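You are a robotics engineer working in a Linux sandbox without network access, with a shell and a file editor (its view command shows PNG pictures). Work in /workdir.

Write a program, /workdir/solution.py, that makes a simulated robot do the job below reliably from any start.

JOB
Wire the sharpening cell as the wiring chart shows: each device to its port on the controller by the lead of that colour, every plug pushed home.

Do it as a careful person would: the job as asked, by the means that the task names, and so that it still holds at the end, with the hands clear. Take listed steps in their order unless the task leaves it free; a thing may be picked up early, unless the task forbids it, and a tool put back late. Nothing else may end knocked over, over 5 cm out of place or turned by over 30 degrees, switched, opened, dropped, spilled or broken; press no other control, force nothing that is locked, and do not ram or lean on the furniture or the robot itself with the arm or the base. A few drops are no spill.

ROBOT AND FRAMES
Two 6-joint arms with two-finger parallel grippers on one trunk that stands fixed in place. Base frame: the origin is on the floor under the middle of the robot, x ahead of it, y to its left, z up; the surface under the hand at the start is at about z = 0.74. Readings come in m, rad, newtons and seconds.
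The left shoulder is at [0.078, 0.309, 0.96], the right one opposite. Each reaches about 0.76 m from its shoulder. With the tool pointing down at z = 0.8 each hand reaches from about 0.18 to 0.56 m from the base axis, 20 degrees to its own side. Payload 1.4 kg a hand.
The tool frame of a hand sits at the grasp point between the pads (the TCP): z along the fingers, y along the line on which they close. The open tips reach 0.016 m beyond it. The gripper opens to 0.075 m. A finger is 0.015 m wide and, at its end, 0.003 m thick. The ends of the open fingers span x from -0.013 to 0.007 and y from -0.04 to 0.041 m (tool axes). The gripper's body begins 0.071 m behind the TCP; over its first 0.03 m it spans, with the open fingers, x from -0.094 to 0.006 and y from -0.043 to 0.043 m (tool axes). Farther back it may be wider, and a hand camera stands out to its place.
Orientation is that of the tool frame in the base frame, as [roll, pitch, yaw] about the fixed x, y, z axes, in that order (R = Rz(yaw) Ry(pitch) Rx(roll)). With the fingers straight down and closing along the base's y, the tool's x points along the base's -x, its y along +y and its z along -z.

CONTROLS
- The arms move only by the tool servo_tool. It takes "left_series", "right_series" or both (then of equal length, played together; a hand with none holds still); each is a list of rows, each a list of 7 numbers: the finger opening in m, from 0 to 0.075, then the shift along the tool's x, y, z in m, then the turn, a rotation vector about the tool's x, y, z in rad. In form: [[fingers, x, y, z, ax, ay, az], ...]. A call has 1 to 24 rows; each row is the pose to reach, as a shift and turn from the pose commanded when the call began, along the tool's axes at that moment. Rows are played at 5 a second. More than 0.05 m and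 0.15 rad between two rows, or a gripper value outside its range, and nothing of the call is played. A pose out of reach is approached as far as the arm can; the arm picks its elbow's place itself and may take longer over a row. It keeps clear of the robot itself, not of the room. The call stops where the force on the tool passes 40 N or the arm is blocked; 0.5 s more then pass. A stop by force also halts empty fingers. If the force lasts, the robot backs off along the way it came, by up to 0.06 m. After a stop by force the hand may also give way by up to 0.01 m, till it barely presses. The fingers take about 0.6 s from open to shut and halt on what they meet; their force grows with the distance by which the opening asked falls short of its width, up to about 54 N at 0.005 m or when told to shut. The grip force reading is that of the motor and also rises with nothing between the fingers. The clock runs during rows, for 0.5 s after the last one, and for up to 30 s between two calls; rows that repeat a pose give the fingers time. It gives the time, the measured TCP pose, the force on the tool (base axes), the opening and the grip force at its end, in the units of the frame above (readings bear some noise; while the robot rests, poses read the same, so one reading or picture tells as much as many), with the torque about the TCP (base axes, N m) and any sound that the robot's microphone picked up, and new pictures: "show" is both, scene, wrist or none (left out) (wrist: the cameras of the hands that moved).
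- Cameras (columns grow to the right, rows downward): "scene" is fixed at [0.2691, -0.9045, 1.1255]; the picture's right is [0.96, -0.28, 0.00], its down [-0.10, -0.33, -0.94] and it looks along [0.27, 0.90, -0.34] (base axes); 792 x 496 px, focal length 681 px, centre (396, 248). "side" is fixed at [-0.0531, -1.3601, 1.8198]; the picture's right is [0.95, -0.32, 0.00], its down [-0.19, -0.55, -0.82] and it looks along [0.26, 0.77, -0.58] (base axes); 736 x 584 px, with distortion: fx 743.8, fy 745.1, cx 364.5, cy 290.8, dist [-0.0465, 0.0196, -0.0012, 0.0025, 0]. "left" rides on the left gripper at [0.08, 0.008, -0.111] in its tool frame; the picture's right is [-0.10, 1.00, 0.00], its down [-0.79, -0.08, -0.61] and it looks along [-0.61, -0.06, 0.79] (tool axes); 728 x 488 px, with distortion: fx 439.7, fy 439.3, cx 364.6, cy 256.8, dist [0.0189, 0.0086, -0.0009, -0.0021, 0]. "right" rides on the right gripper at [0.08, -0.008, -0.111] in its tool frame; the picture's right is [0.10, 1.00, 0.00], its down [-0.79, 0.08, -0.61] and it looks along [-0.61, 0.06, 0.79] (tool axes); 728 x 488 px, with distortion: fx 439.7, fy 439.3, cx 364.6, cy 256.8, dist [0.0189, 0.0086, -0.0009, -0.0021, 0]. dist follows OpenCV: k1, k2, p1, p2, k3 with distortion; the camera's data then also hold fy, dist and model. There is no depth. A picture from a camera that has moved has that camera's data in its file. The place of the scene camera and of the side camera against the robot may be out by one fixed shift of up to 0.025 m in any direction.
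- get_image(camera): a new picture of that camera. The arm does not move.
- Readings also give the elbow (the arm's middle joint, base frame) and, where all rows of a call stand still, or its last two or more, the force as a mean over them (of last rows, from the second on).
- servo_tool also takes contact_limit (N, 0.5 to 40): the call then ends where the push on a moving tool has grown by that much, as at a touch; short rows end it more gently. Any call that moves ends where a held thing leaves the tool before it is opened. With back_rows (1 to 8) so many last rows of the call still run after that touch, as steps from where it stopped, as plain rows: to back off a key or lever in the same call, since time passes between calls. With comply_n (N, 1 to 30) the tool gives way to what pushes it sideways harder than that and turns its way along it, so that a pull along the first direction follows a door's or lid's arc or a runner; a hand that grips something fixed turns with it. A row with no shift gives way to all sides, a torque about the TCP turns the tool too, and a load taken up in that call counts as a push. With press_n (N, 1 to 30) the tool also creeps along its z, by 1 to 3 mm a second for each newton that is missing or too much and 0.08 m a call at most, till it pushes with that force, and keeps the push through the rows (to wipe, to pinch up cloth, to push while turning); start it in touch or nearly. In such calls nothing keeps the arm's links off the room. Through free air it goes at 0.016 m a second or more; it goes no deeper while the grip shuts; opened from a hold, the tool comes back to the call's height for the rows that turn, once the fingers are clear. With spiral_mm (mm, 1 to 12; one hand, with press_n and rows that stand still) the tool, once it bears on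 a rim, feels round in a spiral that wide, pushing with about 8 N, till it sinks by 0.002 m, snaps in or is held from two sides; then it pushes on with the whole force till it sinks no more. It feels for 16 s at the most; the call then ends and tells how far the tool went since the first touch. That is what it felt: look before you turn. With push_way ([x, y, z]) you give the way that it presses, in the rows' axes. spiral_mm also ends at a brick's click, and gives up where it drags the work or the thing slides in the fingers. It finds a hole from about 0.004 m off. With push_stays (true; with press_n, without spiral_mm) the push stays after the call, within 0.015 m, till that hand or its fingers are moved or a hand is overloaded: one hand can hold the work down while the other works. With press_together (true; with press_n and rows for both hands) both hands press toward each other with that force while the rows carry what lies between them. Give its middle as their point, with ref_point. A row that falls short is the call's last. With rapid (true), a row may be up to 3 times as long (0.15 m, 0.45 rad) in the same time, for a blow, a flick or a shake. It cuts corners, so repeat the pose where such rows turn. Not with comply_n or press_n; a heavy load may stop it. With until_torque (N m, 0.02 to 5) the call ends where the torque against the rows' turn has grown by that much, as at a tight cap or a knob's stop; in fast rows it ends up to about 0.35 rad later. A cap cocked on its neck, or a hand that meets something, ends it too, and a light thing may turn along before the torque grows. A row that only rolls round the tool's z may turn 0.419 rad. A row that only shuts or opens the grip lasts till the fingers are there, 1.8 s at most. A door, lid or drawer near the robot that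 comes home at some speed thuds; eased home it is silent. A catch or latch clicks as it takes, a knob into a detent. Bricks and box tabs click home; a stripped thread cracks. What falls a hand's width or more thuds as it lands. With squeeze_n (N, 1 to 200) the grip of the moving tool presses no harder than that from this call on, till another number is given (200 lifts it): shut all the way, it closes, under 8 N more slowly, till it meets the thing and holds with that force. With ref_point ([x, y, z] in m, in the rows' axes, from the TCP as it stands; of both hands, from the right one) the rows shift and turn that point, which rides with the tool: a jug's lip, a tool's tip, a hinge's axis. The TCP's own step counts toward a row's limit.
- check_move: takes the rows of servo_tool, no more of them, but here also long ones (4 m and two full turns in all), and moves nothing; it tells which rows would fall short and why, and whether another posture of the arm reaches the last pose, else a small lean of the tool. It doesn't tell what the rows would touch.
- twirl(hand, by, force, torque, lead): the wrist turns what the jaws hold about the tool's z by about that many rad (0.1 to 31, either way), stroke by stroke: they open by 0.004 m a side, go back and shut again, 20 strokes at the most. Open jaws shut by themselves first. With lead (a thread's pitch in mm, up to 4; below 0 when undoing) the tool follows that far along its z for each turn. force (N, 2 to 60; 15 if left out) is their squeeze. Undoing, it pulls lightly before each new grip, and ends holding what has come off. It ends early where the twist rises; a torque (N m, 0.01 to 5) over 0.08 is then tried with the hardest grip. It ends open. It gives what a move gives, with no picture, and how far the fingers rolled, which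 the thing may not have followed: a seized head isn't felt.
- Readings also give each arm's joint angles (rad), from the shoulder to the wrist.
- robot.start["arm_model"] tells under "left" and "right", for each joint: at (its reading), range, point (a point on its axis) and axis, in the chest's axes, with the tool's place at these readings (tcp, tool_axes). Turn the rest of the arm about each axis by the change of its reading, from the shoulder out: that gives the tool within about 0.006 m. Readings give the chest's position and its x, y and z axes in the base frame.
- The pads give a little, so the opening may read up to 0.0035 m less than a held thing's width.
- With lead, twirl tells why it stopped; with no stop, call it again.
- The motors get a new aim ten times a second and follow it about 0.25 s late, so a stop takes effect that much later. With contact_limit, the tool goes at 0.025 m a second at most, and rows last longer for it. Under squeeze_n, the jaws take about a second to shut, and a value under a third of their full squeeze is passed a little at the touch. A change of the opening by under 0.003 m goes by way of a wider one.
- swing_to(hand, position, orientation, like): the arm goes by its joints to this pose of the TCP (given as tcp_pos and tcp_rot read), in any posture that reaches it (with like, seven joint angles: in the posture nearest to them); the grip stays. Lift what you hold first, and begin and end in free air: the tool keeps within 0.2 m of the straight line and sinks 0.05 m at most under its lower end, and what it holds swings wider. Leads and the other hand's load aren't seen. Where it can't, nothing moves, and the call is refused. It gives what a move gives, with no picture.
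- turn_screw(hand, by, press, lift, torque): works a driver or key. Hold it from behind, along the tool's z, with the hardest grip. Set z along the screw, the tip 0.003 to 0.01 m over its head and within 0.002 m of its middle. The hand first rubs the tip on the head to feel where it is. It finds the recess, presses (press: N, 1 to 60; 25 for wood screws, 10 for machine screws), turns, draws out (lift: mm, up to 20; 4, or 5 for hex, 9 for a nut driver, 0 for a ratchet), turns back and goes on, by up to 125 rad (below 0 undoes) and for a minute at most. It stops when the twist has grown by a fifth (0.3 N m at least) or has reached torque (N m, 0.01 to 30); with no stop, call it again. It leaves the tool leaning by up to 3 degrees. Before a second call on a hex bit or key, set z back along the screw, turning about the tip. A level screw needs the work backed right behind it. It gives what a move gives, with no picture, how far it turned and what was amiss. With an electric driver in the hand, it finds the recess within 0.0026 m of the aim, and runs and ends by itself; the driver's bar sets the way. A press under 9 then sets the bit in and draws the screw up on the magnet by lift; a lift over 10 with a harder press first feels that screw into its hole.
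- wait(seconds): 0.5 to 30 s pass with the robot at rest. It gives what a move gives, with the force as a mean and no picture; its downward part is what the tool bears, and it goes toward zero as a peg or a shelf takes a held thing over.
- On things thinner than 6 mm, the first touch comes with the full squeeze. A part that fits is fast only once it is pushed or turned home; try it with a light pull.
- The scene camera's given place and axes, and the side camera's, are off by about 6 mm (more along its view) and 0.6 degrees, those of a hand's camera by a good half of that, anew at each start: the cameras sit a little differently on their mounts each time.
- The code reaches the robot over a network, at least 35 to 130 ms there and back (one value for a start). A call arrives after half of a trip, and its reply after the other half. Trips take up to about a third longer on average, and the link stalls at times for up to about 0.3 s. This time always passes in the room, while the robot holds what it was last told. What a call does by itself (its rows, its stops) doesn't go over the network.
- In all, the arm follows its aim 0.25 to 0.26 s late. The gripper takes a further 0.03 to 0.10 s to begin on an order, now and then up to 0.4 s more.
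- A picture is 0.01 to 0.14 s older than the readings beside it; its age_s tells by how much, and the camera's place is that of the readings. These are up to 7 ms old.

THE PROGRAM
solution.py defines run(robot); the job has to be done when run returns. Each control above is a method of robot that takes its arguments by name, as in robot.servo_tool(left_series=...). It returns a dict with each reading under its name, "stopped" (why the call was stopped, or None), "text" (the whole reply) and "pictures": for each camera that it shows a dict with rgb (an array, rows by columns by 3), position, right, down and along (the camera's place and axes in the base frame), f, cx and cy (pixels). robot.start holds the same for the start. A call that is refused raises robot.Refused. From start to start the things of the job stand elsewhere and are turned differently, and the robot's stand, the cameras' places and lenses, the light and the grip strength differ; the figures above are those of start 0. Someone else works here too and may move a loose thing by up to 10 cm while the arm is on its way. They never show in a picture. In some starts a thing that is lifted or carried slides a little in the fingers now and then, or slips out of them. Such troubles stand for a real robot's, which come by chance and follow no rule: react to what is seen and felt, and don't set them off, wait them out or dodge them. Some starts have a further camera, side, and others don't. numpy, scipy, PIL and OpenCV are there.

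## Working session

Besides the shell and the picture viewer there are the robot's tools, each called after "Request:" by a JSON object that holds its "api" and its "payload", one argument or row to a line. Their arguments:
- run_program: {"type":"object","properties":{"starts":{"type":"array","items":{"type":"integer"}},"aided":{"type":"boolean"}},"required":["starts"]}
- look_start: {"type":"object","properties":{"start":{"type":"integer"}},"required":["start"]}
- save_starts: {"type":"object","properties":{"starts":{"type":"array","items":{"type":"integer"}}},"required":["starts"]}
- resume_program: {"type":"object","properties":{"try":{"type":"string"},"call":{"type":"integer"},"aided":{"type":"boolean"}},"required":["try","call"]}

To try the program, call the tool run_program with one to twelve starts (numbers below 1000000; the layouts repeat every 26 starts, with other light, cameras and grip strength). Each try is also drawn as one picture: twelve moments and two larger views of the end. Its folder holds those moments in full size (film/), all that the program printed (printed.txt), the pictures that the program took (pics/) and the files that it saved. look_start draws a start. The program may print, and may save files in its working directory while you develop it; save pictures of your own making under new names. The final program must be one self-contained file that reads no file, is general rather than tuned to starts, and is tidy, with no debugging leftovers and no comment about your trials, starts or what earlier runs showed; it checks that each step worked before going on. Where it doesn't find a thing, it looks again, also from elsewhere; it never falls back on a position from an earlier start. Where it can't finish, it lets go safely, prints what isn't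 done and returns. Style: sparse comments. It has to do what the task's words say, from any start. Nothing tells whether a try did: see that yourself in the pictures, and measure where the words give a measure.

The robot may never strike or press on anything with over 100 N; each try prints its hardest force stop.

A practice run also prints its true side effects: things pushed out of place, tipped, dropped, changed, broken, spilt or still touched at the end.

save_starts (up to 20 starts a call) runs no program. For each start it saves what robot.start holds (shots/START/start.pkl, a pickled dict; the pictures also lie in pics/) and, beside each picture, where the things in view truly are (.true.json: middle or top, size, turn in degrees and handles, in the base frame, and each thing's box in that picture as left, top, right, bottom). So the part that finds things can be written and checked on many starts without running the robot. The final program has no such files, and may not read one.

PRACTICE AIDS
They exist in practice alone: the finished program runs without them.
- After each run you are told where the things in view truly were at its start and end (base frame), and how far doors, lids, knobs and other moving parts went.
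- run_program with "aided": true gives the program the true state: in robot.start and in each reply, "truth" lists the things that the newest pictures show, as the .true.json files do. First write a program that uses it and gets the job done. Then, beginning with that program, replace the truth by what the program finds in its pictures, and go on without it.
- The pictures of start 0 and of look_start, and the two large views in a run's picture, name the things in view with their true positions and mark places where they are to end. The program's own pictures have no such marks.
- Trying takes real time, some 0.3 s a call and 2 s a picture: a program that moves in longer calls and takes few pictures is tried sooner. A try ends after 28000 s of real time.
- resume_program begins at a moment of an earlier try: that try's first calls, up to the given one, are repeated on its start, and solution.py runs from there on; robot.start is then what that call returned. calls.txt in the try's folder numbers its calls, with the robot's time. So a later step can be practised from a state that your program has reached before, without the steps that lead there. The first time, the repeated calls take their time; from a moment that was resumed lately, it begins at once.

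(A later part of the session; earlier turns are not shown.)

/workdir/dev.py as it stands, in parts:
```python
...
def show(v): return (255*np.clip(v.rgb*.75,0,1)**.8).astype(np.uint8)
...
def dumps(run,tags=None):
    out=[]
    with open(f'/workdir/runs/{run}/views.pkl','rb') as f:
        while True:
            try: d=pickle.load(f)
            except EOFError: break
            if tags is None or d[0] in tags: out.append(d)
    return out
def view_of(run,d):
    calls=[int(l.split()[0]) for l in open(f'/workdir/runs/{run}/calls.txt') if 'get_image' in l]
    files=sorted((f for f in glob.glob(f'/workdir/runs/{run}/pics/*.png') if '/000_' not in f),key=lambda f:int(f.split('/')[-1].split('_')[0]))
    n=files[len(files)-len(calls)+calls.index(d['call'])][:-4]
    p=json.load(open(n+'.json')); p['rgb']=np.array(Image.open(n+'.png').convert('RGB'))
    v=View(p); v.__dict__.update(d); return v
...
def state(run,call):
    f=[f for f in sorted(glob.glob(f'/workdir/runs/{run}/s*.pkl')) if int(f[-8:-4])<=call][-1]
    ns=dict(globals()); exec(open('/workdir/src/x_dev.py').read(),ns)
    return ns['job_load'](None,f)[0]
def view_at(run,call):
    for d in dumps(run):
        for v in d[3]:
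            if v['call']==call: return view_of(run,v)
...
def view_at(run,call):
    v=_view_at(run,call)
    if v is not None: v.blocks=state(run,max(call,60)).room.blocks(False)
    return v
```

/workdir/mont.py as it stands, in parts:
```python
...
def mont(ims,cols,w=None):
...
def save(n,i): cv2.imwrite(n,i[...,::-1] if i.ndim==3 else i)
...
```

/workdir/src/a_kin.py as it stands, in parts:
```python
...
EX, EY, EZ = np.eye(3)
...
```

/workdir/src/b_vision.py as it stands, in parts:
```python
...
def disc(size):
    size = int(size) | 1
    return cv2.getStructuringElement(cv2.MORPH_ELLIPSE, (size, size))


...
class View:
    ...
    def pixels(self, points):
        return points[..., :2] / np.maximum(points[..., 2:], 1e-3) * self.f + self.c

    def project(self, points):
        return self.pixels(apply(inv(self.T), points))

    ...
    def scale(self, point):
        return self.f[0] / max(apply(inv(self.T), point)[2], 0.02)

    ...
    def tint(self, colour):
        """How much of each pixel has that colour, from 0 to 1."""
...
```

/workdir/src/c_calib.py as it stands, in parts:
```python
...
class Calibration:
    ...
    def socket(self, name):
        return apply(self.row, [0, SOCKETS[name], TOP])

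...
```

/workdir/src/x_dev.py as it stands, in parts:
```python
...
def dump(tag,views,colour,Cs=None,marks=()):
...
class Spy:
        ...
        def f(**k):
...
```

```bash
cd /workdir && cat l.py pics.py && python3 l.py 037_start30 505 625 'option|  fit|label' | cut -c1-230; sed -n '575,592p' runs/037_start30/calls.txt | cut -c1-220
```

```text
import sys,re
run,a,b=sys.argv[1],int(sys.argv[2]),int(sys.argv[3]); skip=sys.argv[4] if len(sys.argv)>4 else '^$'
for l in open(f'/workdir/runs/{run}/log.txt'):
    if a<=int(l.split()[0])<=b and not re.search(skip,l): print(l.rstrip()[:190])
import sys,glob,cv2
from mont import *
# pics.py run cols width call...
run=sys.argv[1]
calls=[int(l.split()[0]) for l in open(f'/workdir/runs/{run}/calls.txt') if 'get_image' in l]
files=sorted((f for f in glob.glob(f'/workdir/runs/{run}/pics/*.png') if '/000_' not in f),key=lambda f:int(f.split('/')[-1].split('_')[0]))
files=files[len(files)-len(calls):]; o=[]
for a in sys.argv[4:]:
    lo,_,hi=a.partition('-')
    for c,f in zip(calls,files):
        if int(lo)<=c<=int(hi or lo):
            i=cv2.imread(f)[...,::-1].copy(); cv2.putText(i,'%d %s'%(c,f.split('_')[-1][:-4]),(4,26),0,.9,(255,0,255),2,cv2.LINE_AA); o.append(i)
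save('/workdir/tmp/m.png',mont(o,int(sys.argv[2]),int(sys.argv[3])))
 505 push 4:-5.3 8:-9.8 11:-15.7 relaxed -13.57 True TRUE (-8.3 -0.7 2.1) tilt 1 yaw -151.0
 505 DONE yellow 3 (0.830 0.558 -0.005)
 513 find yellow 0 left [] 0 TRUE [0.388, -0.085, 0.746] t90 y170.0 z[0.74, 0.753] [0.305, -0.101, 0.782] t1 y-151.0 z[0.756, 0.807]
 515 find yellow 1 left [] 1 TRUE [0.388, -0.085, 0.746] t90 y170.0 z[0.74, 0.753] [0.305, -0.101, 0.782] t1 y-151.0 z[0.756, 0.807]
 518 find yellow 2 left ['(0.379 -0.088 0.747)'] 0 TRUE [0.388, -0.085, 0.746] t90 y170.0 z[0.74, 0.753] [0.305, -0.101, 0.782] t1 y-151.0 z[0.756, 0.807]
 518 plan yellow sensor 8.51 (0.379 -0.088 0.747) (-0.117 0.993 0.000) right front
 520 aim 1.09 [phi -90.0 psi 0 s 11.5 off 0.0 y 0.0] skew 1.314e-16 tilt 0 q2 1.64
 523 SETBACK yellow the yellow plug is no longer where it was
 530 find yellow 0 right [] 2 TRUE [0.388, -0.085, 0.746] t90 y173.0 z[0.74, 0.753] [0.305, -0.101, 0.782] t1 y-151.0 z[0.756, 0.807]
 532 find yellow 1 right ['(0.376 -0.089 0.747)'] 1 TRUE [0.388, -0.085, 0.746] t90 y173.0 z[0.74, 0.753] [0.305, -0.101, 0.782] t1 y-151.0 z[0.756, 0.807]
 532 plan yellow sensor 10.80 (0.376 -0.089 0.747) (-0.124 0.992 0.000) left front
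 533 aim 2.80 [phi 115.0 psi 180 s 11.5 off 0.8 y -0.0] skew 1.851e-16 tilt -7.017e-15 q2 1.50
 536   again 0.89 (0.378 -0.088 0.745) (-0.124 0.992 -0.017) (-0.002 1.000)
 536 aim 0.84 [phi 115.0 psi -90 s 11.5 off 0.8 y 0.0] skew -1.176e-16 tilt 0 q2 1.50
 540 low (0.170 0.448 -0.362) 1.00 0 TRUE (-10.1 0.4 0.1) tilt 90 yaw 174.0
 547 touch (-0.1 -1.1 2.9) load (0.0 0.0 0.0 -4.4 10.3 -0.0)
 548 shut left [phi 115.2 psi -90 s 10.4 off 3.7 y 0.4] 0.0122 None
 550 in hand left [phi 115.2 psi -90 s 10.4 off 3.7 y 0.0] -> [phi 115.1 psi -90 s 10.2 off 4.5 y 0.1] 0.89 0.0119 TRUE (-8.7 0.4 0.3) tilt 90 yaw -168.0
 550 meet left 2.88 (0.339 0.050 0.920) (0.366 0.891 -0.269) [phi 15.0 psi 0 s -5.5 off -0.0 y 0.0] q2 1.51 2.62
 552 in hand left [phi 115.1 psi -90 s 10.2 off 4.5 y 0.1] -> [phi 115.1 psi -90 s 10.2 off 4.5 y 0.1] 0.86 0.012 TRUE (-3.1 6.9 2.4) tilt 65 yaw 70.0
 562 take (-14.8 -10.2 -10.9) 3.47 0.44 0.0354 TRUE (-2.0 -1.1 0.3) tilt 64 yaw 73.0
 571 take (-3.3 -1.3 1.0) 1.73 0.45 0.07895 TRUE (-7.3 -1.5 1.4) tilt 65 yaw 78.0
 579 at (-7.0 0.8 8.6) giver moved 7.07 load (-20.0 2.8 0.0 -55.7 52.5 -9.6)
 579 RETAKE the hands did not meet to pass the yellow plug
 582    ! servo_tool stopped in row 11 (right hand): the force on the tool passed its limit at 51 N (the readings are from after the stop); the commanded pose is now the measured one {'heard
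 584 SETBACK yellow the right arm was stopped on its way
 586    ! servo_tool stopped in row 5 (right hand): the force on the tool passed its limit at 582 N (the readings are from after the stop); the commanded pose is now the measured one {}
 589 lay down (0.436 0.008 0.766) -0.13
 600 stands camera height -1.11 miss -1.13 slant 48.81 tilt 3.23 0.88 0 TRUE (-6.9 -1.0 -1.0) tilt 2 yaw 0.0
 602 stands CAM height -1.06 miss -1.33 slant 49.86 tilt 6.41 0.83 0.15 TRUE (-8.5 -0.3 -0.7) tilt 2 yaw -179.0
 602 stands 2 height -0.48 miss 9.25 slant 49.01 tilt 9.14 0 0.71 TRUE (-83.9 -86.9 34.4) tilt 89 yaw -113.0
 602 stands 3 height 0.29 miss -0.18 slant 49.91 tilt 3.99 0.80 0 TRUE (-7.4 -0.1 -0.4) tilt 1 yaw -133.0
 604 stands 2 height -0.36 miss 5.79 slant 50.05 tilt 1.80 0 0.80 TRUE (-79.1 -96.4 34.5) tilt 89 yaw -113.0
 606 stands 2 height 5.506e-15 miss -2.379e-15 slant 53.85 tilt 0 0 0.65 TRUE (-84.5 -100.0 34.5) tilt 89 yaw -113.0
 606 NOT SEATED 2
 611 stands lamp height 3.54 miss 0.17 slant 50.30 tilt 5.46 0.98 0.01515 TRUE (-3.6 -2.1 -2.9) tilt 1 yaw -9.0
 612    ! servo_tool None {'right hand out of reac': "row 7 (row 7: the arm would meet the robot's body; short by 0.011 m and 0.105 rad)"}
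 614 ATTEMPT failed the right arm was stopped on its way
 616 stands lamp height 3.37 miss -0.51 slant 51.16 tilt 5.72 1.00 0 TRUE (-7.4 2.8 -2.9) tilt 1 yaw -9.0
 618 stands lamp height 3.20 miss -0.02092 slant 51.26 tilt 7.27 1.00 0 TRUE (-3.5 0.6 -2.8) tilt 1 yaw -9.0
 618 NOT SEATED lamp
 621 find yellow 0 left [] 1 TRUE [0.434, -0.072, 0.748] t81 y18.0 z[0.738, 0.759] [0.305, -0.101, 0.782] t1 y-133.0 z[0.757, 0.808]
 623 find yellow 1 left ['(0.423 -0.076 0.749)'] 2 TRUE [0.434, -0.072, 0.748] t81 y18.0 z[0.738, 0.759] [0.305, -0.101, 0.782] t1 y-133.0 z[0.757, 0.808]
 623 plan yellow sensor 8.50 (0.423 -0.076 0.749) (-0.297 0.938 -0.180) right front
 625 aim 1.19 [phi -85.0 psi 0 s 11.5 off -0.0 y 0.0] skew 2.002e-15 tilt 0 q2 1.37
575 853.0 s servo_tool
576 854.1 s servo_tool
577 855.1 s servo_tool
578 856.1 s servo_tool
579 857.1 s servo_tool
580 858.4 s servo_tool
581 860.6 s servo_tool
582 863.4 s servo_tool
583 864.2 s swing_to
584 865.1 s swing_to
585 866.5 s servo_tool
586 868.2 s servo_tool
587 869.0 s swing_to
588 869.9 s swing_to
589 872.0 s servo_tool
590 876.0 s servo_tool
591 878.9 s servo_tool
592 882.3 s servo_tool
```

```bash
cd /workdir && cat src/b_vision.py | sed -n 1,150p
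```

```text
TABLE, TOP = 0.74, 0.77
HUES = {'red': (0, 20), 'yellow': (46, 20), 'green': (132, 38), 'blue': (220, 28)}
# Half sizes of the body (thickness, width, length), and the pin's length and half width.
PLUGS = {'red': ((0.0065, 0.0065, 0.0135), 0.009, 0.00275), 'yellow': ((0.0065, 0.0065, 0.0135), 0.014, 0.00175),
         'green': ((0.0065, 0.0065, 0.0135), 0.014, 0.00175), 'blue': ((0.005, 0.0085, 0.013), 0.01, 0.006)}
BEVEL = 0.0018
# Distances behind the body, and the radius of the cable's boot there.
BOOT = [(0.002, 0.0039), (0.004, 0.0036), (0.006, 0.0033), (0.008, 0.003)]
FINGERTIPS = np.array([[0.006, -0.039, 0.0152], [0.006, 0.039, 0.0152]])
THIN, FAT = 0.5, 0.6
CORNERS = np.array([[i, j, k] for i in (-1, 1) for j in (-1, 1) for k in (-1, 1)], float)


def disc(size):
    size = int(size) | 1
    return cv2.getStructuringElement(cv2.MORPH_ELLIPSE, (size, size))


def sample(image, uv):
    return map_coordinates(image, np.moveaxis(uv, -1, 0)[::-1], np.float32, order=1, mode='nearest')


def blocked(points, eye, blocks, margin):
    """Which points have one of the blocks, widened by a margin, between them and the eye."""
    ray = eye - points + 1e-9
    hit = np.zeros(points.shape[:-1], bool)
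    for x0, x1, y0, y1, top in blocks:
        a, b = (np.array([x0, y0, 0]) - margin - points) / ray, (np.array([x1, y1, top]) + margin - points) / ray
        hit |= np.maximum(np.minimum(a, b).max(-1), 0) < np.minimum(np.maximum(a, b).min(-1), 1)
    return hit


def segment_distance(p, a, b):
    s = np.clip((p - a) @ (b - a) / ((b - a) @ (b - a) + 1e-12), 0, 1)
    return np.linalg.norm(p - a - s[:, None] * (b - a), axis=1)


class View:
    """An undistorted, white-balanced picture; T is the camera's pose."""

    def __init__(self, picture):
        self.f = np.array([picture['f'], picture.get('fy', picture['f'])], float)
        self.c = np.array([picture['cx'], picture['cy']], float)
        self.T = frame(squared(np.c_[picture['right'], picture['down'], picture['along']]), picture['position'])
        rgb = np.ascontiguousarray(picture['rgb'])
        self.size = np.array(rgb.shape[1::-1])
        if picture.get('dist') is not None:
            K = np.array([[self.f[0], 0, self.c[0]], [0, self.f[1], self.c[1]], [0, 0, 1]])
            maps = cv2.initUndistortRectifyMap(K, np.array(picture['dist'], float), None, K,
                                               rgb.shape[1::-1], cv2.CV_32FC1)
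            rgb = cv2.remap(rgb, *maps, cv2.INTER_CUBIC, borderMode=cv2.BORDER_REPLICATE)
        rgb = cv2.GaussianBlur(rgb.astype(np.float32), (0, 0), 0.6) + 2
        few = rgb[::4, ::4].reshape(-1, 3)
        light = few[few.sum(1) >= np.percentile(few.sum(1), 60)]
        warm = light[:, 0] / light[:, 2]
        self.rgb = rgb / np.median(light[warm >= np.percentile(warm, 40)], axis=0).astype(np.float32)
        self.grey = self.rgb.mean(2)
        self.hue, self.sat, self.val = cv2.split(cv2.cvtColor(self.rgb, cv2.COLOR_RGB2HSV))
        chroma = self.sat * self.val
        self.vivid = (self.sat > 0.48) & (chroma > 0.09)
        # Highlights are paler, and count where a vivid rim borders on them.
        self.vivid |= (self.sat > 0.28) & (chroma > 0.22) & (cv2.dilate(self.vivid.astype(np.uint8), disc(41)) > 0)
        self.masks = {}
        self.hands, self.blocks = np.zeros((0, 4)), np.zeros((0, 5))

    def pixels(self, points):
        return points[..., :2] / np.maximum(points[..., 2:], 1e-3) * self.f + self.c

    def project(self, points):
        return self.pixels(apply(inv(self.T), points))

    def inside(self, uv, border=0):
        return np.all((uv >= border) & (uv <= self.size - 1 - border), axis=-1)

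    def rays(self, uv):
        uv = np.asarray(uv, float)
        return np.concatenate([(uv - self.c) / self.f, np.ones(uv.shape[:-1] + (1,))], -1) @ self.T[:3, :3].T

    def on_level(self, uv, z):
        rays = self.rays(uv)
        return self.T[:3, 3] + rays * (z - self.T[2, 3]) / np.minimum(rays[..., 2:], -1e-3)

    def scale(self, point):
        return self.f[0] / max(apply(inv(self.T), point)[2], 0.02)

    def covered(self, points):
        """Which points, given in the camera's frame, the hands or the boxes may cover."""
        distance = np.linalg.norm(points, axis=1, keepdims=True)
        along = points / distance @ self.hands[:, :3].T
        beside = (self.hands[:, :3] ** 2).sum(1) - along ** 2
        radius = self.hands[:, 3]
        return (((beside < radius ** 2) & (along > radius) & (along < distance + 0.5 * radius)).any(1)
                | blocked(apply(self.T, points), self.T[:3, 3], self.blocks, 0.001))

    def tint(self, colour):
        """How much of each pixel has that colour, from 0 to 1."""
        if colour not in self.masks:
            hue, span = HUES[colour]
            chroma = self.sat * self.val * (np.abs((self.hue - hue + 180) % 360 - 180) < span)
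            near = cv2.dilate(chroma * self.vivid, disc(5))
            self.masks[colour] = np.where(near > 0, np.minimum(chroma / (near + 1e-6), 1), 0).astype(np.float32)
        return self.masks[colour]

    def foreign(self, colour):
        """The pixels on or beside things of the other colours."""
        if ('not', colour) not in self.masks:
            others = self.vivid & (self.tint(colour) < 0.1)
            self.masks['not', colour] = cv2.dilate(others.astype(np.float32), disc(5))
        return self.masks['not', colour]

    def marks(self):
        """Dark marks on the level of the box tops: pixel, place, length, width, fullness and direction."""
        ground = cv2.morphologyEx(self.grey, cv2.MORPH_CLOSE, np.ones((29, 29), np.uint8))
        dark = 1 - self.grey / ground
        mask = (dark > 0.33) & (dark > 0.55 * cv2.dilate(dark, disc(7))) & (ground > 0.25)
        count, labels, stats, _ = cv2.connectedComponentsWithStats(mask.astype(np.uint8))
        found = []
        for i in range(1, count):
            x, y, w, h, area = stats[i]
            if not 5 <= area <= 1500 or not self.inside(np.array([[x, y], [x + w, y + h]]), 2).all():
                continue
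            v, u = np.nonzero(labels[y:y + h, x:x + w] == i)
            u, v = u + x, v + y
            if self.sat[v, u].mean() > 0.55 and self.val[v, u].mean() > 0.2:
                continue
            places = self.on_level(np.c_[u, v], TOP)[:, :2]
            weight = np.abs(self.rays(np.c_[u, v])[:, 2]) ** -3
            middle = np.average(places, axis=0, weights=weight * dark[v, u])
            spread, axes = np.linalg.eigh(np.cov(places.T))
            width, length = np.sqrt(12 * np.maximum(spread, 1e-9))
            patch = weight.sum() * (self.T[2, 3] - TOP) ** 2 / self.f.prod()
            found.append([*self.project([*middle, TOP]), *middle, length, width, patch / (length * width),
                          abs(axes[0, 1])])
        return np.array(found).reshape(-1, 8)


def outline_field(view, colour, centre, reach):
    """Signed distance (px, positive outside) to the colour's outline around a pixel."""
    lo = np.clip(np.floor(centre - reach), 0, view.size - 8).astype(int)
    hi = np.clip(np.ceil(centre + reach), lo + 8, view.size).astype(int)
    zoom = 3
    tint = cv2.resize(view.tint(colour)[lo[1]:hi[1], lo[0]:hi[0]], None, fx=zoom, fy=zoom,
                      interpolation=cv2.INTER_LINEAR)
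    mask = (tint > 0.5).astype(np.uint8)
    outside = np.minimum(cv2.distanceTransform(1 - mask, cv2.DIST_L2, 5), 500)
    within = np.minimum(cv2.distanceTransform(mask, cv2.DIST_L2, 5), 500)
    field = cv2.GaussianBlur(np.where(mask, 0.5 - within, outside - 0.5).astype(np.float32) / zoom, (0, 0), 1.5)
    return lambda uv: sample(field, (uv - lo + 0.5) * zoom - 0.5)
```

```bash
cd /workdir && python3 pics.py 037_start30 3 1500 518 536 540 550 552 562 && sed -n 150,280p src/b_vision.py
```

```text
def plug_outline(view, colour, C):
    """The silhouette of a plug at C in the camera: points in the plug, outward normals, and radii round the points."""
    half, pin, pin_half = PLUGS[colour]
    corners = CORNERS * (np.array(half) - BEVEL)
    uv = view.pixels(apply(C, corners))
    hull = cv2.convexHull(uv.astype(np.float32), returnPoints=False).ravel()
    scale = view.f[0] / max(C[2, 3], 0.02)
    sides = np.roll(uv[hull], -1, axis=0) - uv[hull]
    angles = np.arctan2(-sides[:, 0], sides[:, 1])
    rows = []
    for a, b, side, angle, before in zip(hull, np.roll(hull, -1), sides, angles, np.roll(angles, 1)):
        count, bend = int(np.ceil(norm(side) / scale / 0.0013)), (angle - before) % (2 * np.pi)
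        rows += [[*corners[a] + (corners[b] - corners[a]) * (k + 0.5) / count, angle, BEVEL] for k in range(count)]
        rows += [[*corners[a], before + bend * share, 0.95 * BEVEL] for share in (0.2, 0.5, 0.8) if 0.6 < bend < 3]
    body = len(rows)
    ends = view.pixels(apply(C, np.outer([-half[2] - 0.012, -half[2], half[2], half[2] + pin], EZ)))
    along = np.arctan2(*(ends[2] - ends[1])[::-1])
    rows = np.array(rows + [[0, 0, -half[2] - behind, along + way * np.pi / 2, radius]
                            for behind, radius in BOOT for way in (-1, 1)])
    points, normals, radii = rows[:, :3], np.c_[np.cos(rows[:, 3]), np.sin(rows[:, 3])], rows[:, 4]
    at = view.pixels(apply(C, points)) + normals * (radii * scale)[:, None]
    keep = segment_distance(at, ends[0], ends[1]) > 0.0042 * scale
    keep[body:] = ((at[body:, None] - uv[hull]) * np.c_[np.cos(angles), np.sin(angles)]).sum(2).max(1) > 0.003 * scale
    if C[:3, 2] @ (C[:3, 3] + C[:3, 2] * half[2]) < 0:
        keep &= segment_distance(at, ends[2], ends[3]) > (pin_half + 0.0006) * scale
    return points[keep], normals[keep], radii[keep]


def silhouette(view, colour, C, margin):
    """A mask of the body of a plug at C in the camera, widened by a margin."""
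    outline = view.pixels(apply(C, CORNERS * (np.array(PLUGS[colour][0]) + margin)))
    return cv2.fillConvexPoly(np.zeros(view.sat.shape, np.uint8), cv2.convexHull(np.round(outline).astype(np.int32)), 1)


def aligned(view, colour, P, reach):
    """Shifts a plug's pose across the line of sight to where the picture has the most of its outline."""
    C = inv(view.T) @ P
    points, normals, radii = plug_outline(view, colour, C)
    scale = view.scale(P[:3, 3])
    steps = np.arange(-reach, reach, 0.0007)
    shifts = np.stack(np.meshgrid(steps, steps), -1).reshape(-1, 1, 2)
    uv = view.pixels(apply(C, points)) + (normals * radii[:, None] + shifts) * scale
    inner, outer = (sample(view.tint(colour), uv + normals * out * scale) for out in (-0.001, 0.001))
    best = ((inner - outer).mean(1) - 0.04 * np.linalg.norm(shifts[:, 0], axis=1) / reach).argmax()
    return shifted(P, view.T[:3, :2] @ shifts[best, 0])


def lacking(view, colour, C):
    """The share of the rim of a plug at C in the camera at which a picture plainly shows something else."""
    points, normals, radii = plug_outline(view, colour, C)
    P = apply(C, points)
    uv = view.pixels(P) + normals * ((radii - 0.0015) * view.f[0] / P[:, 2])[:, None]
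    plain = view.inside(uv) & ~view.covered(P) & (sample(view.val, uv) > 0.3) & (sample(view.foreign(colour), uv) < 0.5)
    return ((plain & (sample(view.tint(colour), uv) < 0.3)).sum() + 0.5) / (plain.sum() + 0.5)


def fit_plug(views, colour, T0, sigma, cameras=None, loose=0.004):
    """Fits the plug's pose (z toward the pin, y across its width) to its outlines.

    sigma is the allowed spread of shift and turn along the axes of the frame that T0 is given in;
    the cameras after the first may be out of place by loose, and each outline may be a little fat or thin.
    Returns the pose, the share of the outline that agrees, and the share that is seen to disagree.
    """
    cameras = [inv(c) for c in (cameras or [v.T for v in views])]
    fields = []
    for view, cam in zip(views, cameras):
        p = apply(cam, T0[:3, 3])
        fields.append(outline_field(view, colour, view.pixels(p), 0.045 * view.f[0] / max(p[2], 0.05)))
    sigma = np.r_[sigma, [1e-6] * 3, FAT, ([loose] * 3 + [FAT]) * (len(views) - 1)]
    x = np.zeros(len(sigma))
    agree = disagree = 0.0
    for slack in (0.004, 0.004, 0.003, 0.003, 0.002, 0.002, 0.001, 0.001, 0.0006, 0.0006, 0.0005, 0.0005):
        T = frame(rot(x[3:6]) @ T0[:3, :3], T0[:3, 3] + x[:3])
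        H, g, good, bad = np.diag(sigma ** -2.0), x / sigma ** 2, [], []
        for k, (view, cam, field) in enumerate(zip(views, cameras, fields)):
            at = np.r_[:6, 6 + 4 * k:10 + 4 * k]
            C = cam @ shifted(T, x[at[6:9]])
            points, normals, radii = plug_outline(view, colour, C)
            if len(points) < 4:
                return T, 0.0, 1.0
            P = apply(C, points)
            scale = view.f[0] / np.maximum(P[:, 2], 0.02)
            uv = view.pixels(P) + normals * (radii * scale + x[at[9]] - THIN)[:, None]
            r = field(uv)
            slope = np.c_[field(uv + [1, 0]) - field(uv - [1, 0]), field(uv + [0, 1]) - field(uv - [0, 1])] / 2
            facing = (slope * normals).sum(1)
            screened = (sample(view.val, uv - normals) < 0.3) | (sample(view.foreign(colour), uv - normals) > 0.5)
            hidden = (~view.inside(uv, 1) | (r > 1.0) & screened
                      | (r > -1.0) & view.covered(P + np.insert(normals, 2, 0, axis=1) * radii[:, None]))
            weight = ~hidden * (facing > 0.3) / (1 + (r / np.maximum(slack * scale, 0.8)) ** 2)
            dP = np.c_[normals, -(normals * P[:, :2]).sum(1) / P[:, 2]] * scale[:, None] @ cam[:3, :3]
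            J = np.c_[dP, np.cross(points @ T[:3, :3].T, dP), dP, np.ones(len(r))]
            H[np.ix_(at, at)] += J.T @ (J * weight[:, None])
            g[at] += J.T @ (weight * r)
            close = np.abs(r) < np.maximum(0.0007 * scale, 1.1)
            good.append(close & ~hidden)
            bad.append(~close & ~hidden)
            view.fitted = C
            view.fat, view.res = x[at[9]], (points, normals, r, weight)  #D
        if len(views) == 1 and slack > 0.001:
            # Stray edges would draw the plug along the line of sight.
            ray = unit(C[:3, 3]) @ cam[:3, :3]
            H[:3, :3] += 1e10 * np.outer(ray, ray)
        step = np.linalg.solve(H, -g)
        x += step / max(1.0, norm(step[:3]) / 0.008, norm(step[3:6]) / 0.3)
        agree, disagree = np.concatenate(good).mean(), np.concatenate(bad).mean()
    return frame(rot(x[3:6]) @ T0[:3, :3], T0[:3, 3] + x[:3]), float(agree), float(disagree)


def fingertips(grey, expected):
    """Pixels of the two open fingers' tips, or None where they do not stand out."""
    found = []
    for uv in expected:
        x, y = np.round(uv).astype(int) - 40
        patch = cv2.resize(grey[y:y + 90, x:x + 80], None, fx=4, fy=4, interpolation=cv2.INTER_LINEAR)
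        ground, finger = np.median(patch[:60]), np.percentile(patch[-60:], 8)
        if ground < 1.8 * finger:
            return None
        _, labels = cv2.connectedComponents((patch < (ground + finger) / 2).astype(np.uint8))
        v, u = np.nonzero(labels == labels[-20, np.argmin(patch[-20])])
        end = v < v.min() + 12
        if v.min() < 8 or np.ptp(u[end]) > 64:
            return None
        found.append([x + (u[end].mean() + 0.5) / 4 - 0.5, y + v.min() / 4 - 0.5])
    return np.array(found)
```

View /workdir/tmp/m.png

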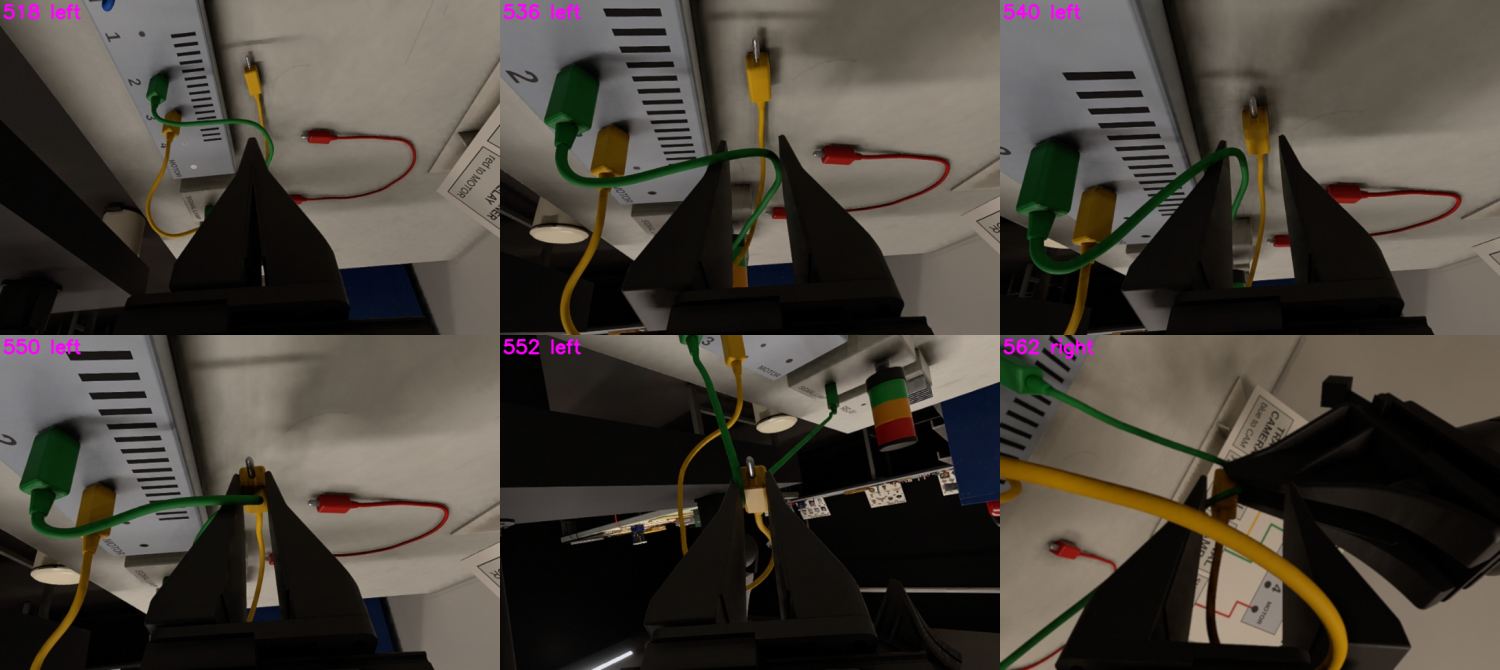

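```bash
cd /workdir && cat dev.py ev.py sub.py; tail -qn1 runs/037_start*/log.txt | cut -c1-200
```

```text
import glob,json,time
from mont import *
for f in sorted(glob.glob('/workdir/src/[a-w]_*.py')): exec(compile(open(f).read(),f,'exec'))
say=lambda *a:None
np.set_printoptions(precision=4,suppress=True,linewidth=170)
def truth(s):
    T={}
    for c in ['scene','right','left','side']:
        for t in json.load(open(f'/workdir/shots/{s}/pics/000_{c}.true.json'))['things']:
            if 'plug' in t['name']: T[(t['name'].split()[0],tuple(t['centre']))]=t
    return T
def show(v): return (255*np.clip(v.rgb*.75,0,1)**.8).astype(np.uint8)
def meas(r,h): return frame(Rot.from_euler('xyz',r[h+'_tcp_rot']).as_matrix(),r[h+'_tcp_pos'])
from PIL import Image
def dumps(run,tags=None):
    out=[]
    with open(f'/workdir/runs/{run}/views.pkl','rb') as f:
        while True:
            try: d=pickle.load(f)
            except EOFError: break
            if tags is None or d[0] in tags: out.append(d)
    return out
def view_of(run,d):
    calls=[int(l.split()[0]) for l in open(f'/workdir/runs/{run}/calls.txt') if 'get_image' in l]
    files=sorted((f for f in glob.glob(f'/workdir/runs/{run}/pics/*.png') if '/000_' not in f),key=lambda f:int(f.split('/')[-1].split('_')[0]))
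    n=files[len(files)-len(calls)+calls.index(d['call'])][:-4]
    p=json.load(open(n+'.json')); p['rgb']=np.array(Image.open(n+'.png').convert('RGB'))
    v=View(p); v.__dict__.update(d); return v
def wrap(a): return (a+np.pi)%(2*np.pi)-np.pi
def lying(colour, place, yaw, level=TABLE):
    along = np.array([np.cos(yaw), np.sin(yaw), 0])
    return frame(np.c_[EZ, np.cross(along, EZ), along], [place[0], place[1], level + PLUGS[colour][0][0]])


import pickle
def state(run,call):
    f=[f for f in sorted(glob.glob(f'/workdir/runs/{run}/s*.pkl')) if int(f[-8:-4])<=call][-1]
    ns=dict(globals()); exec(open('/workdir/src/x_dev.py').read(),ns)
    return ns['job_load'](None,f)[0]
def view_at(run,call):
    for d in dumps(run):
        for v in d[3]:
            if v['call']==call: return view_of(run,v)
def draw_plug(im,v,colour,C,col=(255,0,255)):
    half,pin,_=PLUGS[colour]
    p,n,rad=plug_outline(v,colour,C); P=apply(C,p); uv=v.pixels(P)+n*(rad*v.f[0]/P[:,2])[:,None]
    for u in np.vstack([uv,v.pixels(apply(C,[[0,0,half[2]+pin]]))]):
        if v.inside(u,1): im[int(round(u[1])),int(round(u[0]))]=col
    return im
def crop(im,u,r=90,k=2):
    return cv2.resize(cv2.getRectSubPix(im,(2*r,2*r),(float(round(u[0]))+.5,float(round(u[1]))+.5)),None,fx=k,fy=k,interpolation=cv2.INTER_NEAREST)
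def grey3(m): return np.repeat((np.clip(m,0,1)*255).astype(np.uint8)[...,None],3,2)
_view_at=view_at
def view_at(run,call):
    v=_view_at(run,call)
    if v is not None: v.blocks=state(run,max(call,60)).room.blocks(False)
    return v
import sys,re,glob
# ev.py RUN [starts]: one line per event
pat=re.compile(r'SETBACK|RAKE|FOLD|RETAKE|REINSERT|ATTEMPT|DONE|NOT SEATED|END|recover|!.*(block|force|REFUSED|reach|left the)|lay down|shift|order')
for d in sorted(glob.glob('/workdir/runs/%s_start*'%sys.argv[1]),key=lambda d:int(d.split('start')[-1])):
    if len(sys.argv)>2 and d.split('start')[-1] not in sys.argv[2:]: continue
    o=[]
    for l in open(d+'/log.txt'):
        if not pat.search(l): continue
        w=l.split(); t=' '.join(w[1:])
        if w[1]=='DONE': t='+'+w[2][0]+':'+w[3]
        elif w[1]=='END': t='END '+re.search(r"'wall': \d+",l).group(0)
        elif w[1]=='order': t=''.join(x[0] for x in re.findall(r"'(\w+)'",l)[:4])
        elif w[1]=='shift': t='TOW'
        elif w[1]=='lay': t='lay'
        else: t=re.sub(r'SETBACK (\w)\w+',r'X\1',t); t=re.sub(r'\b(the|plug|red|green|blue|yellow|servo_tool) ?','',t)[:60].replace('{}','')
        o.append(w[0]+' '+t.strip())
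    print(d.split('/')[-1]+':',' | '.join(o))
def sub(f,a,b):
    f='/workdir/src/'+f
    s=open(f).read()
    assert s.count(a)==1,(f,s.count(a),a)
    open(f,'w').write(s.replace(a,b))
def part(f,a,b,new):
    f='/workdir/src/'+f
    s=open(f).read(); i=s.index(a); j=s.index(b,i+1) if b else len(s)
    open(f,'w').write(s[:i]+new+s[j:])
 819 END {'servo_tool': 1439.2, 'cpu': 101, 'sim': 1170.3, 'wall': 1770, 'get_image': 188.4}
 989 END {'servo_tool': 1597.5, 'cpu': 102, 'sim': 1428.0, 'wall': 1932, 'get_image': 188.8}
 753 END {'servo_tool': 1338.9, 'cpu': 89, 'sim': 1063.8, 'wall': 1632, 'get_image': 163.2}
 757 END {'servo_tool': 1326.0, 'cpu': 84, 'sim': 1056.9, 'wall': 1610, 'get_image': 162.8}
1047 END {'servo_tool': 1805.6, 'cpu': 119, 'sim': 1563.9, 'wall': 2208, 'get_image': 226.9, 'swing_to': 10.2}
 732 END {'servo_tool': 1383.8, 'cpu': 85, 'sim': 1082.9, 'wall': 1689, 'get_image': 177.1, 'swing_to': 1.9}
1142 END {'servo_tool': 1870.9, 'cpu': 125, 'sim': 1597.4, 'wall': 2267, 'get_image': 213.2}
 872 END {'servo_tool': 1533.6, 'cpu': 103, 'sim': 1250.4, 'wall': 1866, 'get_image': 189.6, 'swing_to': 4.3}
 757 END {'servo_tool': 1334.3, 'cpu': 88, 'sim': 1092.0, 'wall': 1634, 'get_image': 168.7}
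 934 END {'servo_tool': 1719.9, 'cpu': 111, 'sim': 1348.4, 'wall': 2073, 'get_image': 192.6, 'swing_to': 2.2}
 868 END {'servo_tool': 1496.2, 'cpu': 88, 'sim': 1259.6, 'wall': 1813, 'get_image': 183.3}
 780 END {'servo_tool': 1492.9, 'cpu': 90, 'sim': 1129.7, 'wall': 1787, 'get_image': 169.4, 'swing_to': 0.8}
```

```bash
cd /workdir && grep -h "stands" runs/037_start35/log.txt | cut -c1-170; echo; grep -h "stands\|NOT SEAT" runs/037_start32/log.txt | cut -c1-170; grep -h "push\|DONE" runs/037_start35/log.txt | cut -c1-170
```

```text
 923 stands camera height 1.94 miss -0.61 slant 49.54 tilt 2.94 0.82 0.06557 TRUE (-4.5 2.9 -0.7) tilt 2 yaw -179.0
 923 stands sensor height 0.59 miss 0.26 slant 50.15 tilt 5.11 0.86 0 TRUE (-2.5 2.1 -2.4) tilt 0 yaw -165.0
 925 stands camera height 1.05 miss 0.54 slant 54.29 tilt 8.57 0.83 0.12 TRUE (0.150 0.236 -0.454) tilt 2 yaw -179.0
 929 stands CAM height 0.47 miss -0.47 slant 52.44 tilt 2.73 0.80 0.14 TRUE (-3.9 4.4 -0.7) tilt 2 yaw 180.0
 929 stands 2 height 0.67 miss -0.23 slant 49.86 tilt 2.86 0.87 0 TRUE (-3.0 4.2 -0.3) tilt 1 yaw 98.0
 929 stands 3 height 1.56 miss 0.16 slant 49.75 tilt 3.28 0.85 0.01515 TRUE (-1.9 3.7 -1.3) tilt 1 yaw -168.0
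 929 stands MOTOR height 1.03 miss -0.23 slant 51.52 tilt 5.76 0.87 0 TRUE (-2.7 2.5 -0.8) tilt 4 yaw -101.0
 931 stands 3 height 1.28 miss -0.41 slant 48.27 tilt 3.17 0.83 0 TRUE (-5.0 5.7 -1.4) tilt 1 yaw -168.0
 933 stands lamp height 0.92 miss -0.80 slant 50.63 tilt 2.01 0.65 0.15 TRUE (-2.6 2.1 -0.5) tilt 1 yaw -169.0
 933 stands relay height 1.07 miss -0.14 slant 50.18 tilt 1.41 0.84 0 TRUE (-1.5 1.6 0.1) tilt 1 yaw -90.0

 953 stands camera height 1.45 miss -0.23 slant 49.08 tilt 1.13 0.87 0 TRUE (-0.9 -3.3 -0.8) tilt 0 yaw 179.0
 953 stands sensor height 0.24 miss -0.24 slant 49.73 tilt 2.02 0.82 0 TRUE (-1.2 -3.0 -0.4) tilt 1 yaw -12.0
 955 stands CAM height 2.16 miss -0.21 slant 50.79 tilt 8.09 0.87 0.04286 TRUE (1.5 -1.4 -2.5) tilt 6 yaw -179.0
 955 stands 2 height -0.23 miss -0.16 slant 48.53 tilt 3.32 0.66 0 TRUE (0.4 -2.2 -0.4) tilt 1 yaw -10.0
 955 stands 3 height 0.47 miss -0.02411 slant 48.89 tilt 1.40 0.74 0 TRUE (1.2 -2.2 -0.4) tilt 0 yaw -46.0
 955 stands MOTOR height 2.00 miss -0.32 slant 51.76 tilt 5.39 1.00 0 TRUE (3.2 -3.8 -1.6) tilt 1 yaw -37.0
 957 stands CAM height 1.34 miss 0.59 slant 51.93 tilt 11.30 0.85 0.05634 TRUE (1.1 -2.3 -2.4) tilt 6 yaw -179.0
 957 stands MOTOR height 2.79 miss -0.22 slant 62.82 tilt 1.15 0.84 0 TRUE (2.0 -4.8 -1.4) tilt 1 yaw -37.0
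 959 stands CAM height 1.96 miss 0.59 slant 60.92 tilt 10.55 0.75 0.07595 TRUE (1.4 -6.1 -2.2) tilt 6 yaw -179.0
 959 stands MOTOR height 3.41 miss -1.03 slant 71.35 tilt 2.93 0.93 0.06667 TRUE (0.7 -8.7 -0.8) tilt 1 yaw -37.0
 959 NOT SEATED CAM
 959 NOT SEATED MOTOR
 963 stands lamp height 0.19 miss 0.003526 slant 50.18 tilt 0.84 0.82 0 TRUE (0.0 -2.5 -0.5) tilt 0 yaw 100.0
 963 stands relay height 0.58 miss -0.15 slant 49.77 tilt 1.75 0.80 0 TRUE (1.9 -3.5 0.0) tilt 4 yaw 180.0
 998 stands camera height 1.30 miss -0.55 slant 49.31 tilt 2.44 0.87 0 TRUE (0.4 -2.5 -0.8) tilt 0 yaw 179.0
 998 stands sensor height 0.33 miss -0.10 slant 49.87 tilt 1.33 0.82 0 TRUE (-0.0 -2.6 -0.4) tilt 1 yaw -12.0
1000 stands 2 height -0.96 miss 0.05435 slant 48.46 tilt 0.89 0.66 0 TRUE (-0.7 -1.9 -0.6) tilt 1 yaw -10.0
1000 stands 3 height 0.22 miss -0.23 slant 48.85 tilt 2.39 0.75 0 TRUE (1.2 -1.8 -0.5) tilt 0 yaw -46.0
1003 stands lamp height 0.45 miss -0.04422 slant 50.26 tilt 1.10 0.82 0 TRUE (0.9 -2.4 -0.4) tilt 0 yaw 100.0
1003 stands relay height 0.28 miss -0.37 slant 49.74 tilt 1.22 0.80 0 TRUE (2.6 -3.6 0.0) tilt 4 yaw 180.0
1135 stands camera height 1.40 miss -0.37 slant 48.84 tilt 2.51 0.87 0 TRUE (-0.1 -2.6 -0.8) tilt 0 yaw 179.0
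1135 stands sensor height 0.28 miss -0.00895 slant 49.43 tilt 1.98 0.83 0 TRUE (-0.5 -2.5 -0.4) tilt 1 yaw -12.0
1137 stands CAM height -0.82 miss -0.0644 slant 50.40 tilt 3.62 0.75 0.07463 TRUE (0.1 -1.5 -0.9) tilt 0 yaw 180.0
1137 stands 2 height -0.32 miss -0.27 slant 48.55 tilt 1.71 0.67 0 TRUE (-0.2 -1.8 -0.5) tilt 1 yaw -11.0
1137 stands 3 height 0.91 miss -0.12 slant 48.96 tilt 1.98 0.74 0 TRUE (1.7 -1.7 -0.4) tilt 0 yaw -47.0
1137 stands MOTOR height 0.009678 miss -0.17 slant 51.63 tilt 1.68 0.73 0 TRUE (2.1 -2.6 -0.0) tilt 3 yaw 9.0
1141 stands lamp height 0.14 miss -0.04471 slant 50.07 tilt 2.09 0.83 0 TRUE (0.2 -1.9 -0.4) tilt 0 yaw 100.0
1141 stands relay height 0.43 miss -0.17 slant 49.72 tilt 1.13 0.82 0 TRUE (2.6 -2.8 0.0) tilt 3 yaw 180.0
 105 push 4:-6.6 8:-9.5 11:-13.8 relaxed -12.54 True TRUE (-5.1 1.9 1.2) tilt 1 yaw -171.0
 105 DONE yellow 3 (0.991 0.132 0.005)
 188 push 4:-6.6 8:-10.0 11:-14.9 relaxed -12.15 True TRUE (-6.8 1.3 1.1) tilt 1 yaw -149.0
 188 DONE yellow sensor 
 263 push 4:-1.6 8:-4.2 11:-9.3 relaxed -7.56 True TRUE (-6.6 2.1 0.5) tilt 1 yaw 180.0
 263 DONE blue CAM (1.000 -0.003 0.003)
 367 push 4:-0.1 8:-0.8 11:-1.4 14:-2.5 relaxed 0.24 False TRUE (-9.0 2.2 1.8) tilt 2 yaw -180.0
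 387 push 4:-3.4 8:-5.4 11:-9.4 relaxed -8.02 True TRUE (-9.2 1.4 2.5) tilt 2 yaw -179.0
 387 DONE blue camera 
 455 push 4:-1.6 8:-3.2 11:-8.5 14:-13.2 relaxed -8.69 True TRUE (-3.5 4.7 1.5) tilt 7 yaw -101.0
 455 DONE red MOTOR (0.195 0.981 0.003)
 568 push 4:-3.4 8:-5.1 11:-9.2 relaxed -8.38 True TRUE (-5.1 0.4 1.4) tilt 1 yaw -90.0
 568 DONE red relay 
 669 push 4:-0.4 8:-1.5 11:-2.1 14:-3.0 relaxed -0.05255 False TRUE (-1.7 2.9 -2.9) tilt 6 yaw 101.0
 690 push 4:-0.7 8:-1.4 11:-2.1 14:-2.8 relaxed 0.13 False TRUE (-1.3 1.9 -2.8) tilt 6 yaw 101.0
 708 push 4:-0.5 8:-1.6 11:-2.2 14:-3.3 relaxed 0.03679 False TRUE (-0.9 1.8 -2.8) tilt 6 yaw 99.0
 729 push 4:-5.4 8:-8.6 11:-10.2 14:-11.6 17:-13.2 20:-18.6 relaxed -12.92 True TRUE (-1.3 2.5 -2.8) tilt 6 yaw 100.0
 729 DONE green 2 (0.095 -0.995 -0.003)
 915 push 4:-6.7 8:-9.2 11:-13.4 relaxed -12.68 True TRUE (-6.0 2.1 2.2) tilt 1 yaw -170.0
 915 DONE green lamp 
```

```bash
cd /workdir && cat > tmp/q1.py <<'E'
from dev import *
o=[]
for run,call,names in [('037_start35',923,['sensor','camera']),('037_start35',925,['sensor']),('037_start35',929,['3','2','MOTOR']),('037_start35',933,['lamp']),('037_start32',953,['sensor'])]:
    v=view_at(run,call); job=state(run,call)
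    for n in names:
        u=v.project(job.cal.socket(n)+.012*EZ); print(run,call,n,u,v.scale(job.cal.socket(n)))
        im=cv2.resize(cv2.getRectSubPix(show(v),(90,110),(float(u[0]),float(u[1]))),None,fx=4,fy=4,interpolation=cv2.INTER_CUBIC)
        cv2.putText(im,'%s %d %s'%(run[-2:],call,n),(4,20),0,.7,(255,0,255),2); o.append(im)
save('tmp/m.png',mont(o,4,1440))
E
PYTHONPATH=$PYTHONPATH:. python3 tmp/q1.py
```

```text
037_start35 923 sensor [280.716 130.112] 1419.7066575698173
037_start35 923 camera [455.08 113.69] 1455.876526674054
037_start35 925 sensor [234.691 114.159] 1151.1098058270645
037_start35 929 3 [331.813 122.365] 1434.3697486572376
037_start35 929 2 [392.424 128.103] 1422.223055677177
037_start35 929 MOTOR [207.383 110.585] 1459.2963945883628
037_start35 933 lamp [446.08  130.209] 1413.632324090568
037_start32 953 sensor [275.767 128.644] 1427.6673649329646
```

View /workdir/tmp/m.png

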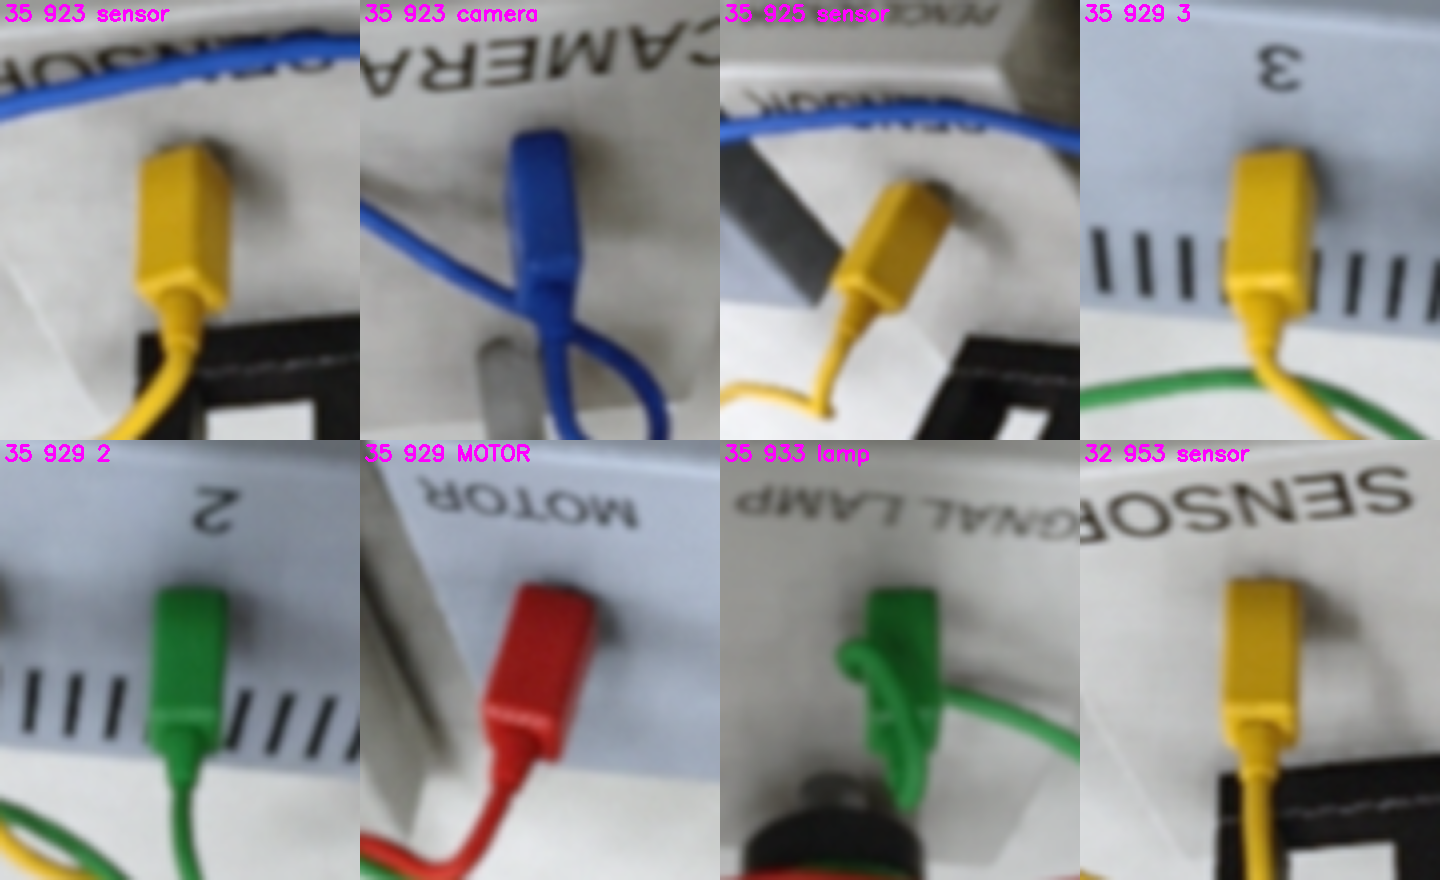

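```bash
cd /workdir && cat > tmp/q2.py <<'E'
from dev import *
import re
def on_fingers(view, colour):
    balls=view.hands[:len(view.hands)//2]
    balls=balls[:-14]
    mask=np.zeros(view.sat.shape,np.uint8)
    for uv,r in zip(view.pixels(balls[:,:3]),balls[:,3]/balls[:,2]*view.f[0]):
        cv2.circle(mask,tuple(int(x) for x in np.round(uv)),int(r),1,-1)
    mask=cv2.erode(cv2.morphologyEx(mask,cv2.MORPH_CLOSE,disc(9)),disc(11))
    others=cv2.morphologyEx((view.vivid&(view.tint(colour)<.1)).astype(np.uint8),cv2.MORPH_OPEN,disc(5))
    return mask,others
o=[];N={}
for s in range(26,38):
    run='037_start%d'%s
    for tag,colour,Cs,vs in dumps(run,['low','hand','hover','socket']):
        v=view_of(run,vs[0]); m,ot=on_fingers(v,colour); n=int((m&ot).sum())
        N[tag]=N.get(tag,0)+1
        if n>60:
            print(s,v.call,tag,colour,n,end=' | ')
            im=show(v)[130:,150:600].copy(); cv2.putText(im,'%d %d %s %s %d'%(s,v.call,tag,colour[0],n),(4,26),0,.9,(255,0,255),2); o.append(im)
print(N,len(o))
pickle.dump(o,open('tmp/o.pkl','wb'))
save('tmp/m.png',mont(o[:48],8,1920))
E
PYTHONPATH=$PYTHONPATH:. python3 tmp/q2.py
```

```text
26 448 hover blue 391 | 26 451 low blue 6303 | 26 457 hand blue 1654 | 26 526 low blue 75 | 26 715 hover red 69 | 27 162 hand green 87 | 27 200 hand green 80 | 27 206 hand green 164 | 27 206 socket green 164 | 27 503 hover yellow 85 | 27 508 low yellow 96 | 28 491 low blue 79 | 29 86 hand yellow 160 | 29 86 socket yellow 160 | 29 232 hand green 1496 | 29 239 hand green 3581 | 29 239 socket green 3581 | 29 400 hand blue 637 | 29 400 socket blue 637 | 29 494 hand blue 466 | 29 655 low red 64 | 30 216 hover blue 67 | 30 536 hover yellow 218 | 30 540 low yellow 228 | 30 550 hand yellow 272 | 30 552 hand yellow 91 | 31 291 hand blue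 95 | 31 339 hand blue 97 | 31 558 low green 2204 | 32 621 hover red 239 | 33 125 hover yellow 107 | 33 127 low yellow 106 | 33 694 hover red 62 | 33 768 low red 193 | 34 465 hover green 123 | 34 659 low red 100 | 35 786 hand green 69 | 35 799 hand green 76 | 35 822 low green 474 | 35 830 hand green 2051 | 37 382 hand blue 1751 | 37 389 hand blue 7211 | 37 389 socket blue 7211 | {'hover': 111, 'low': 110, 'hand': 608, 'socket': 102} 43
```

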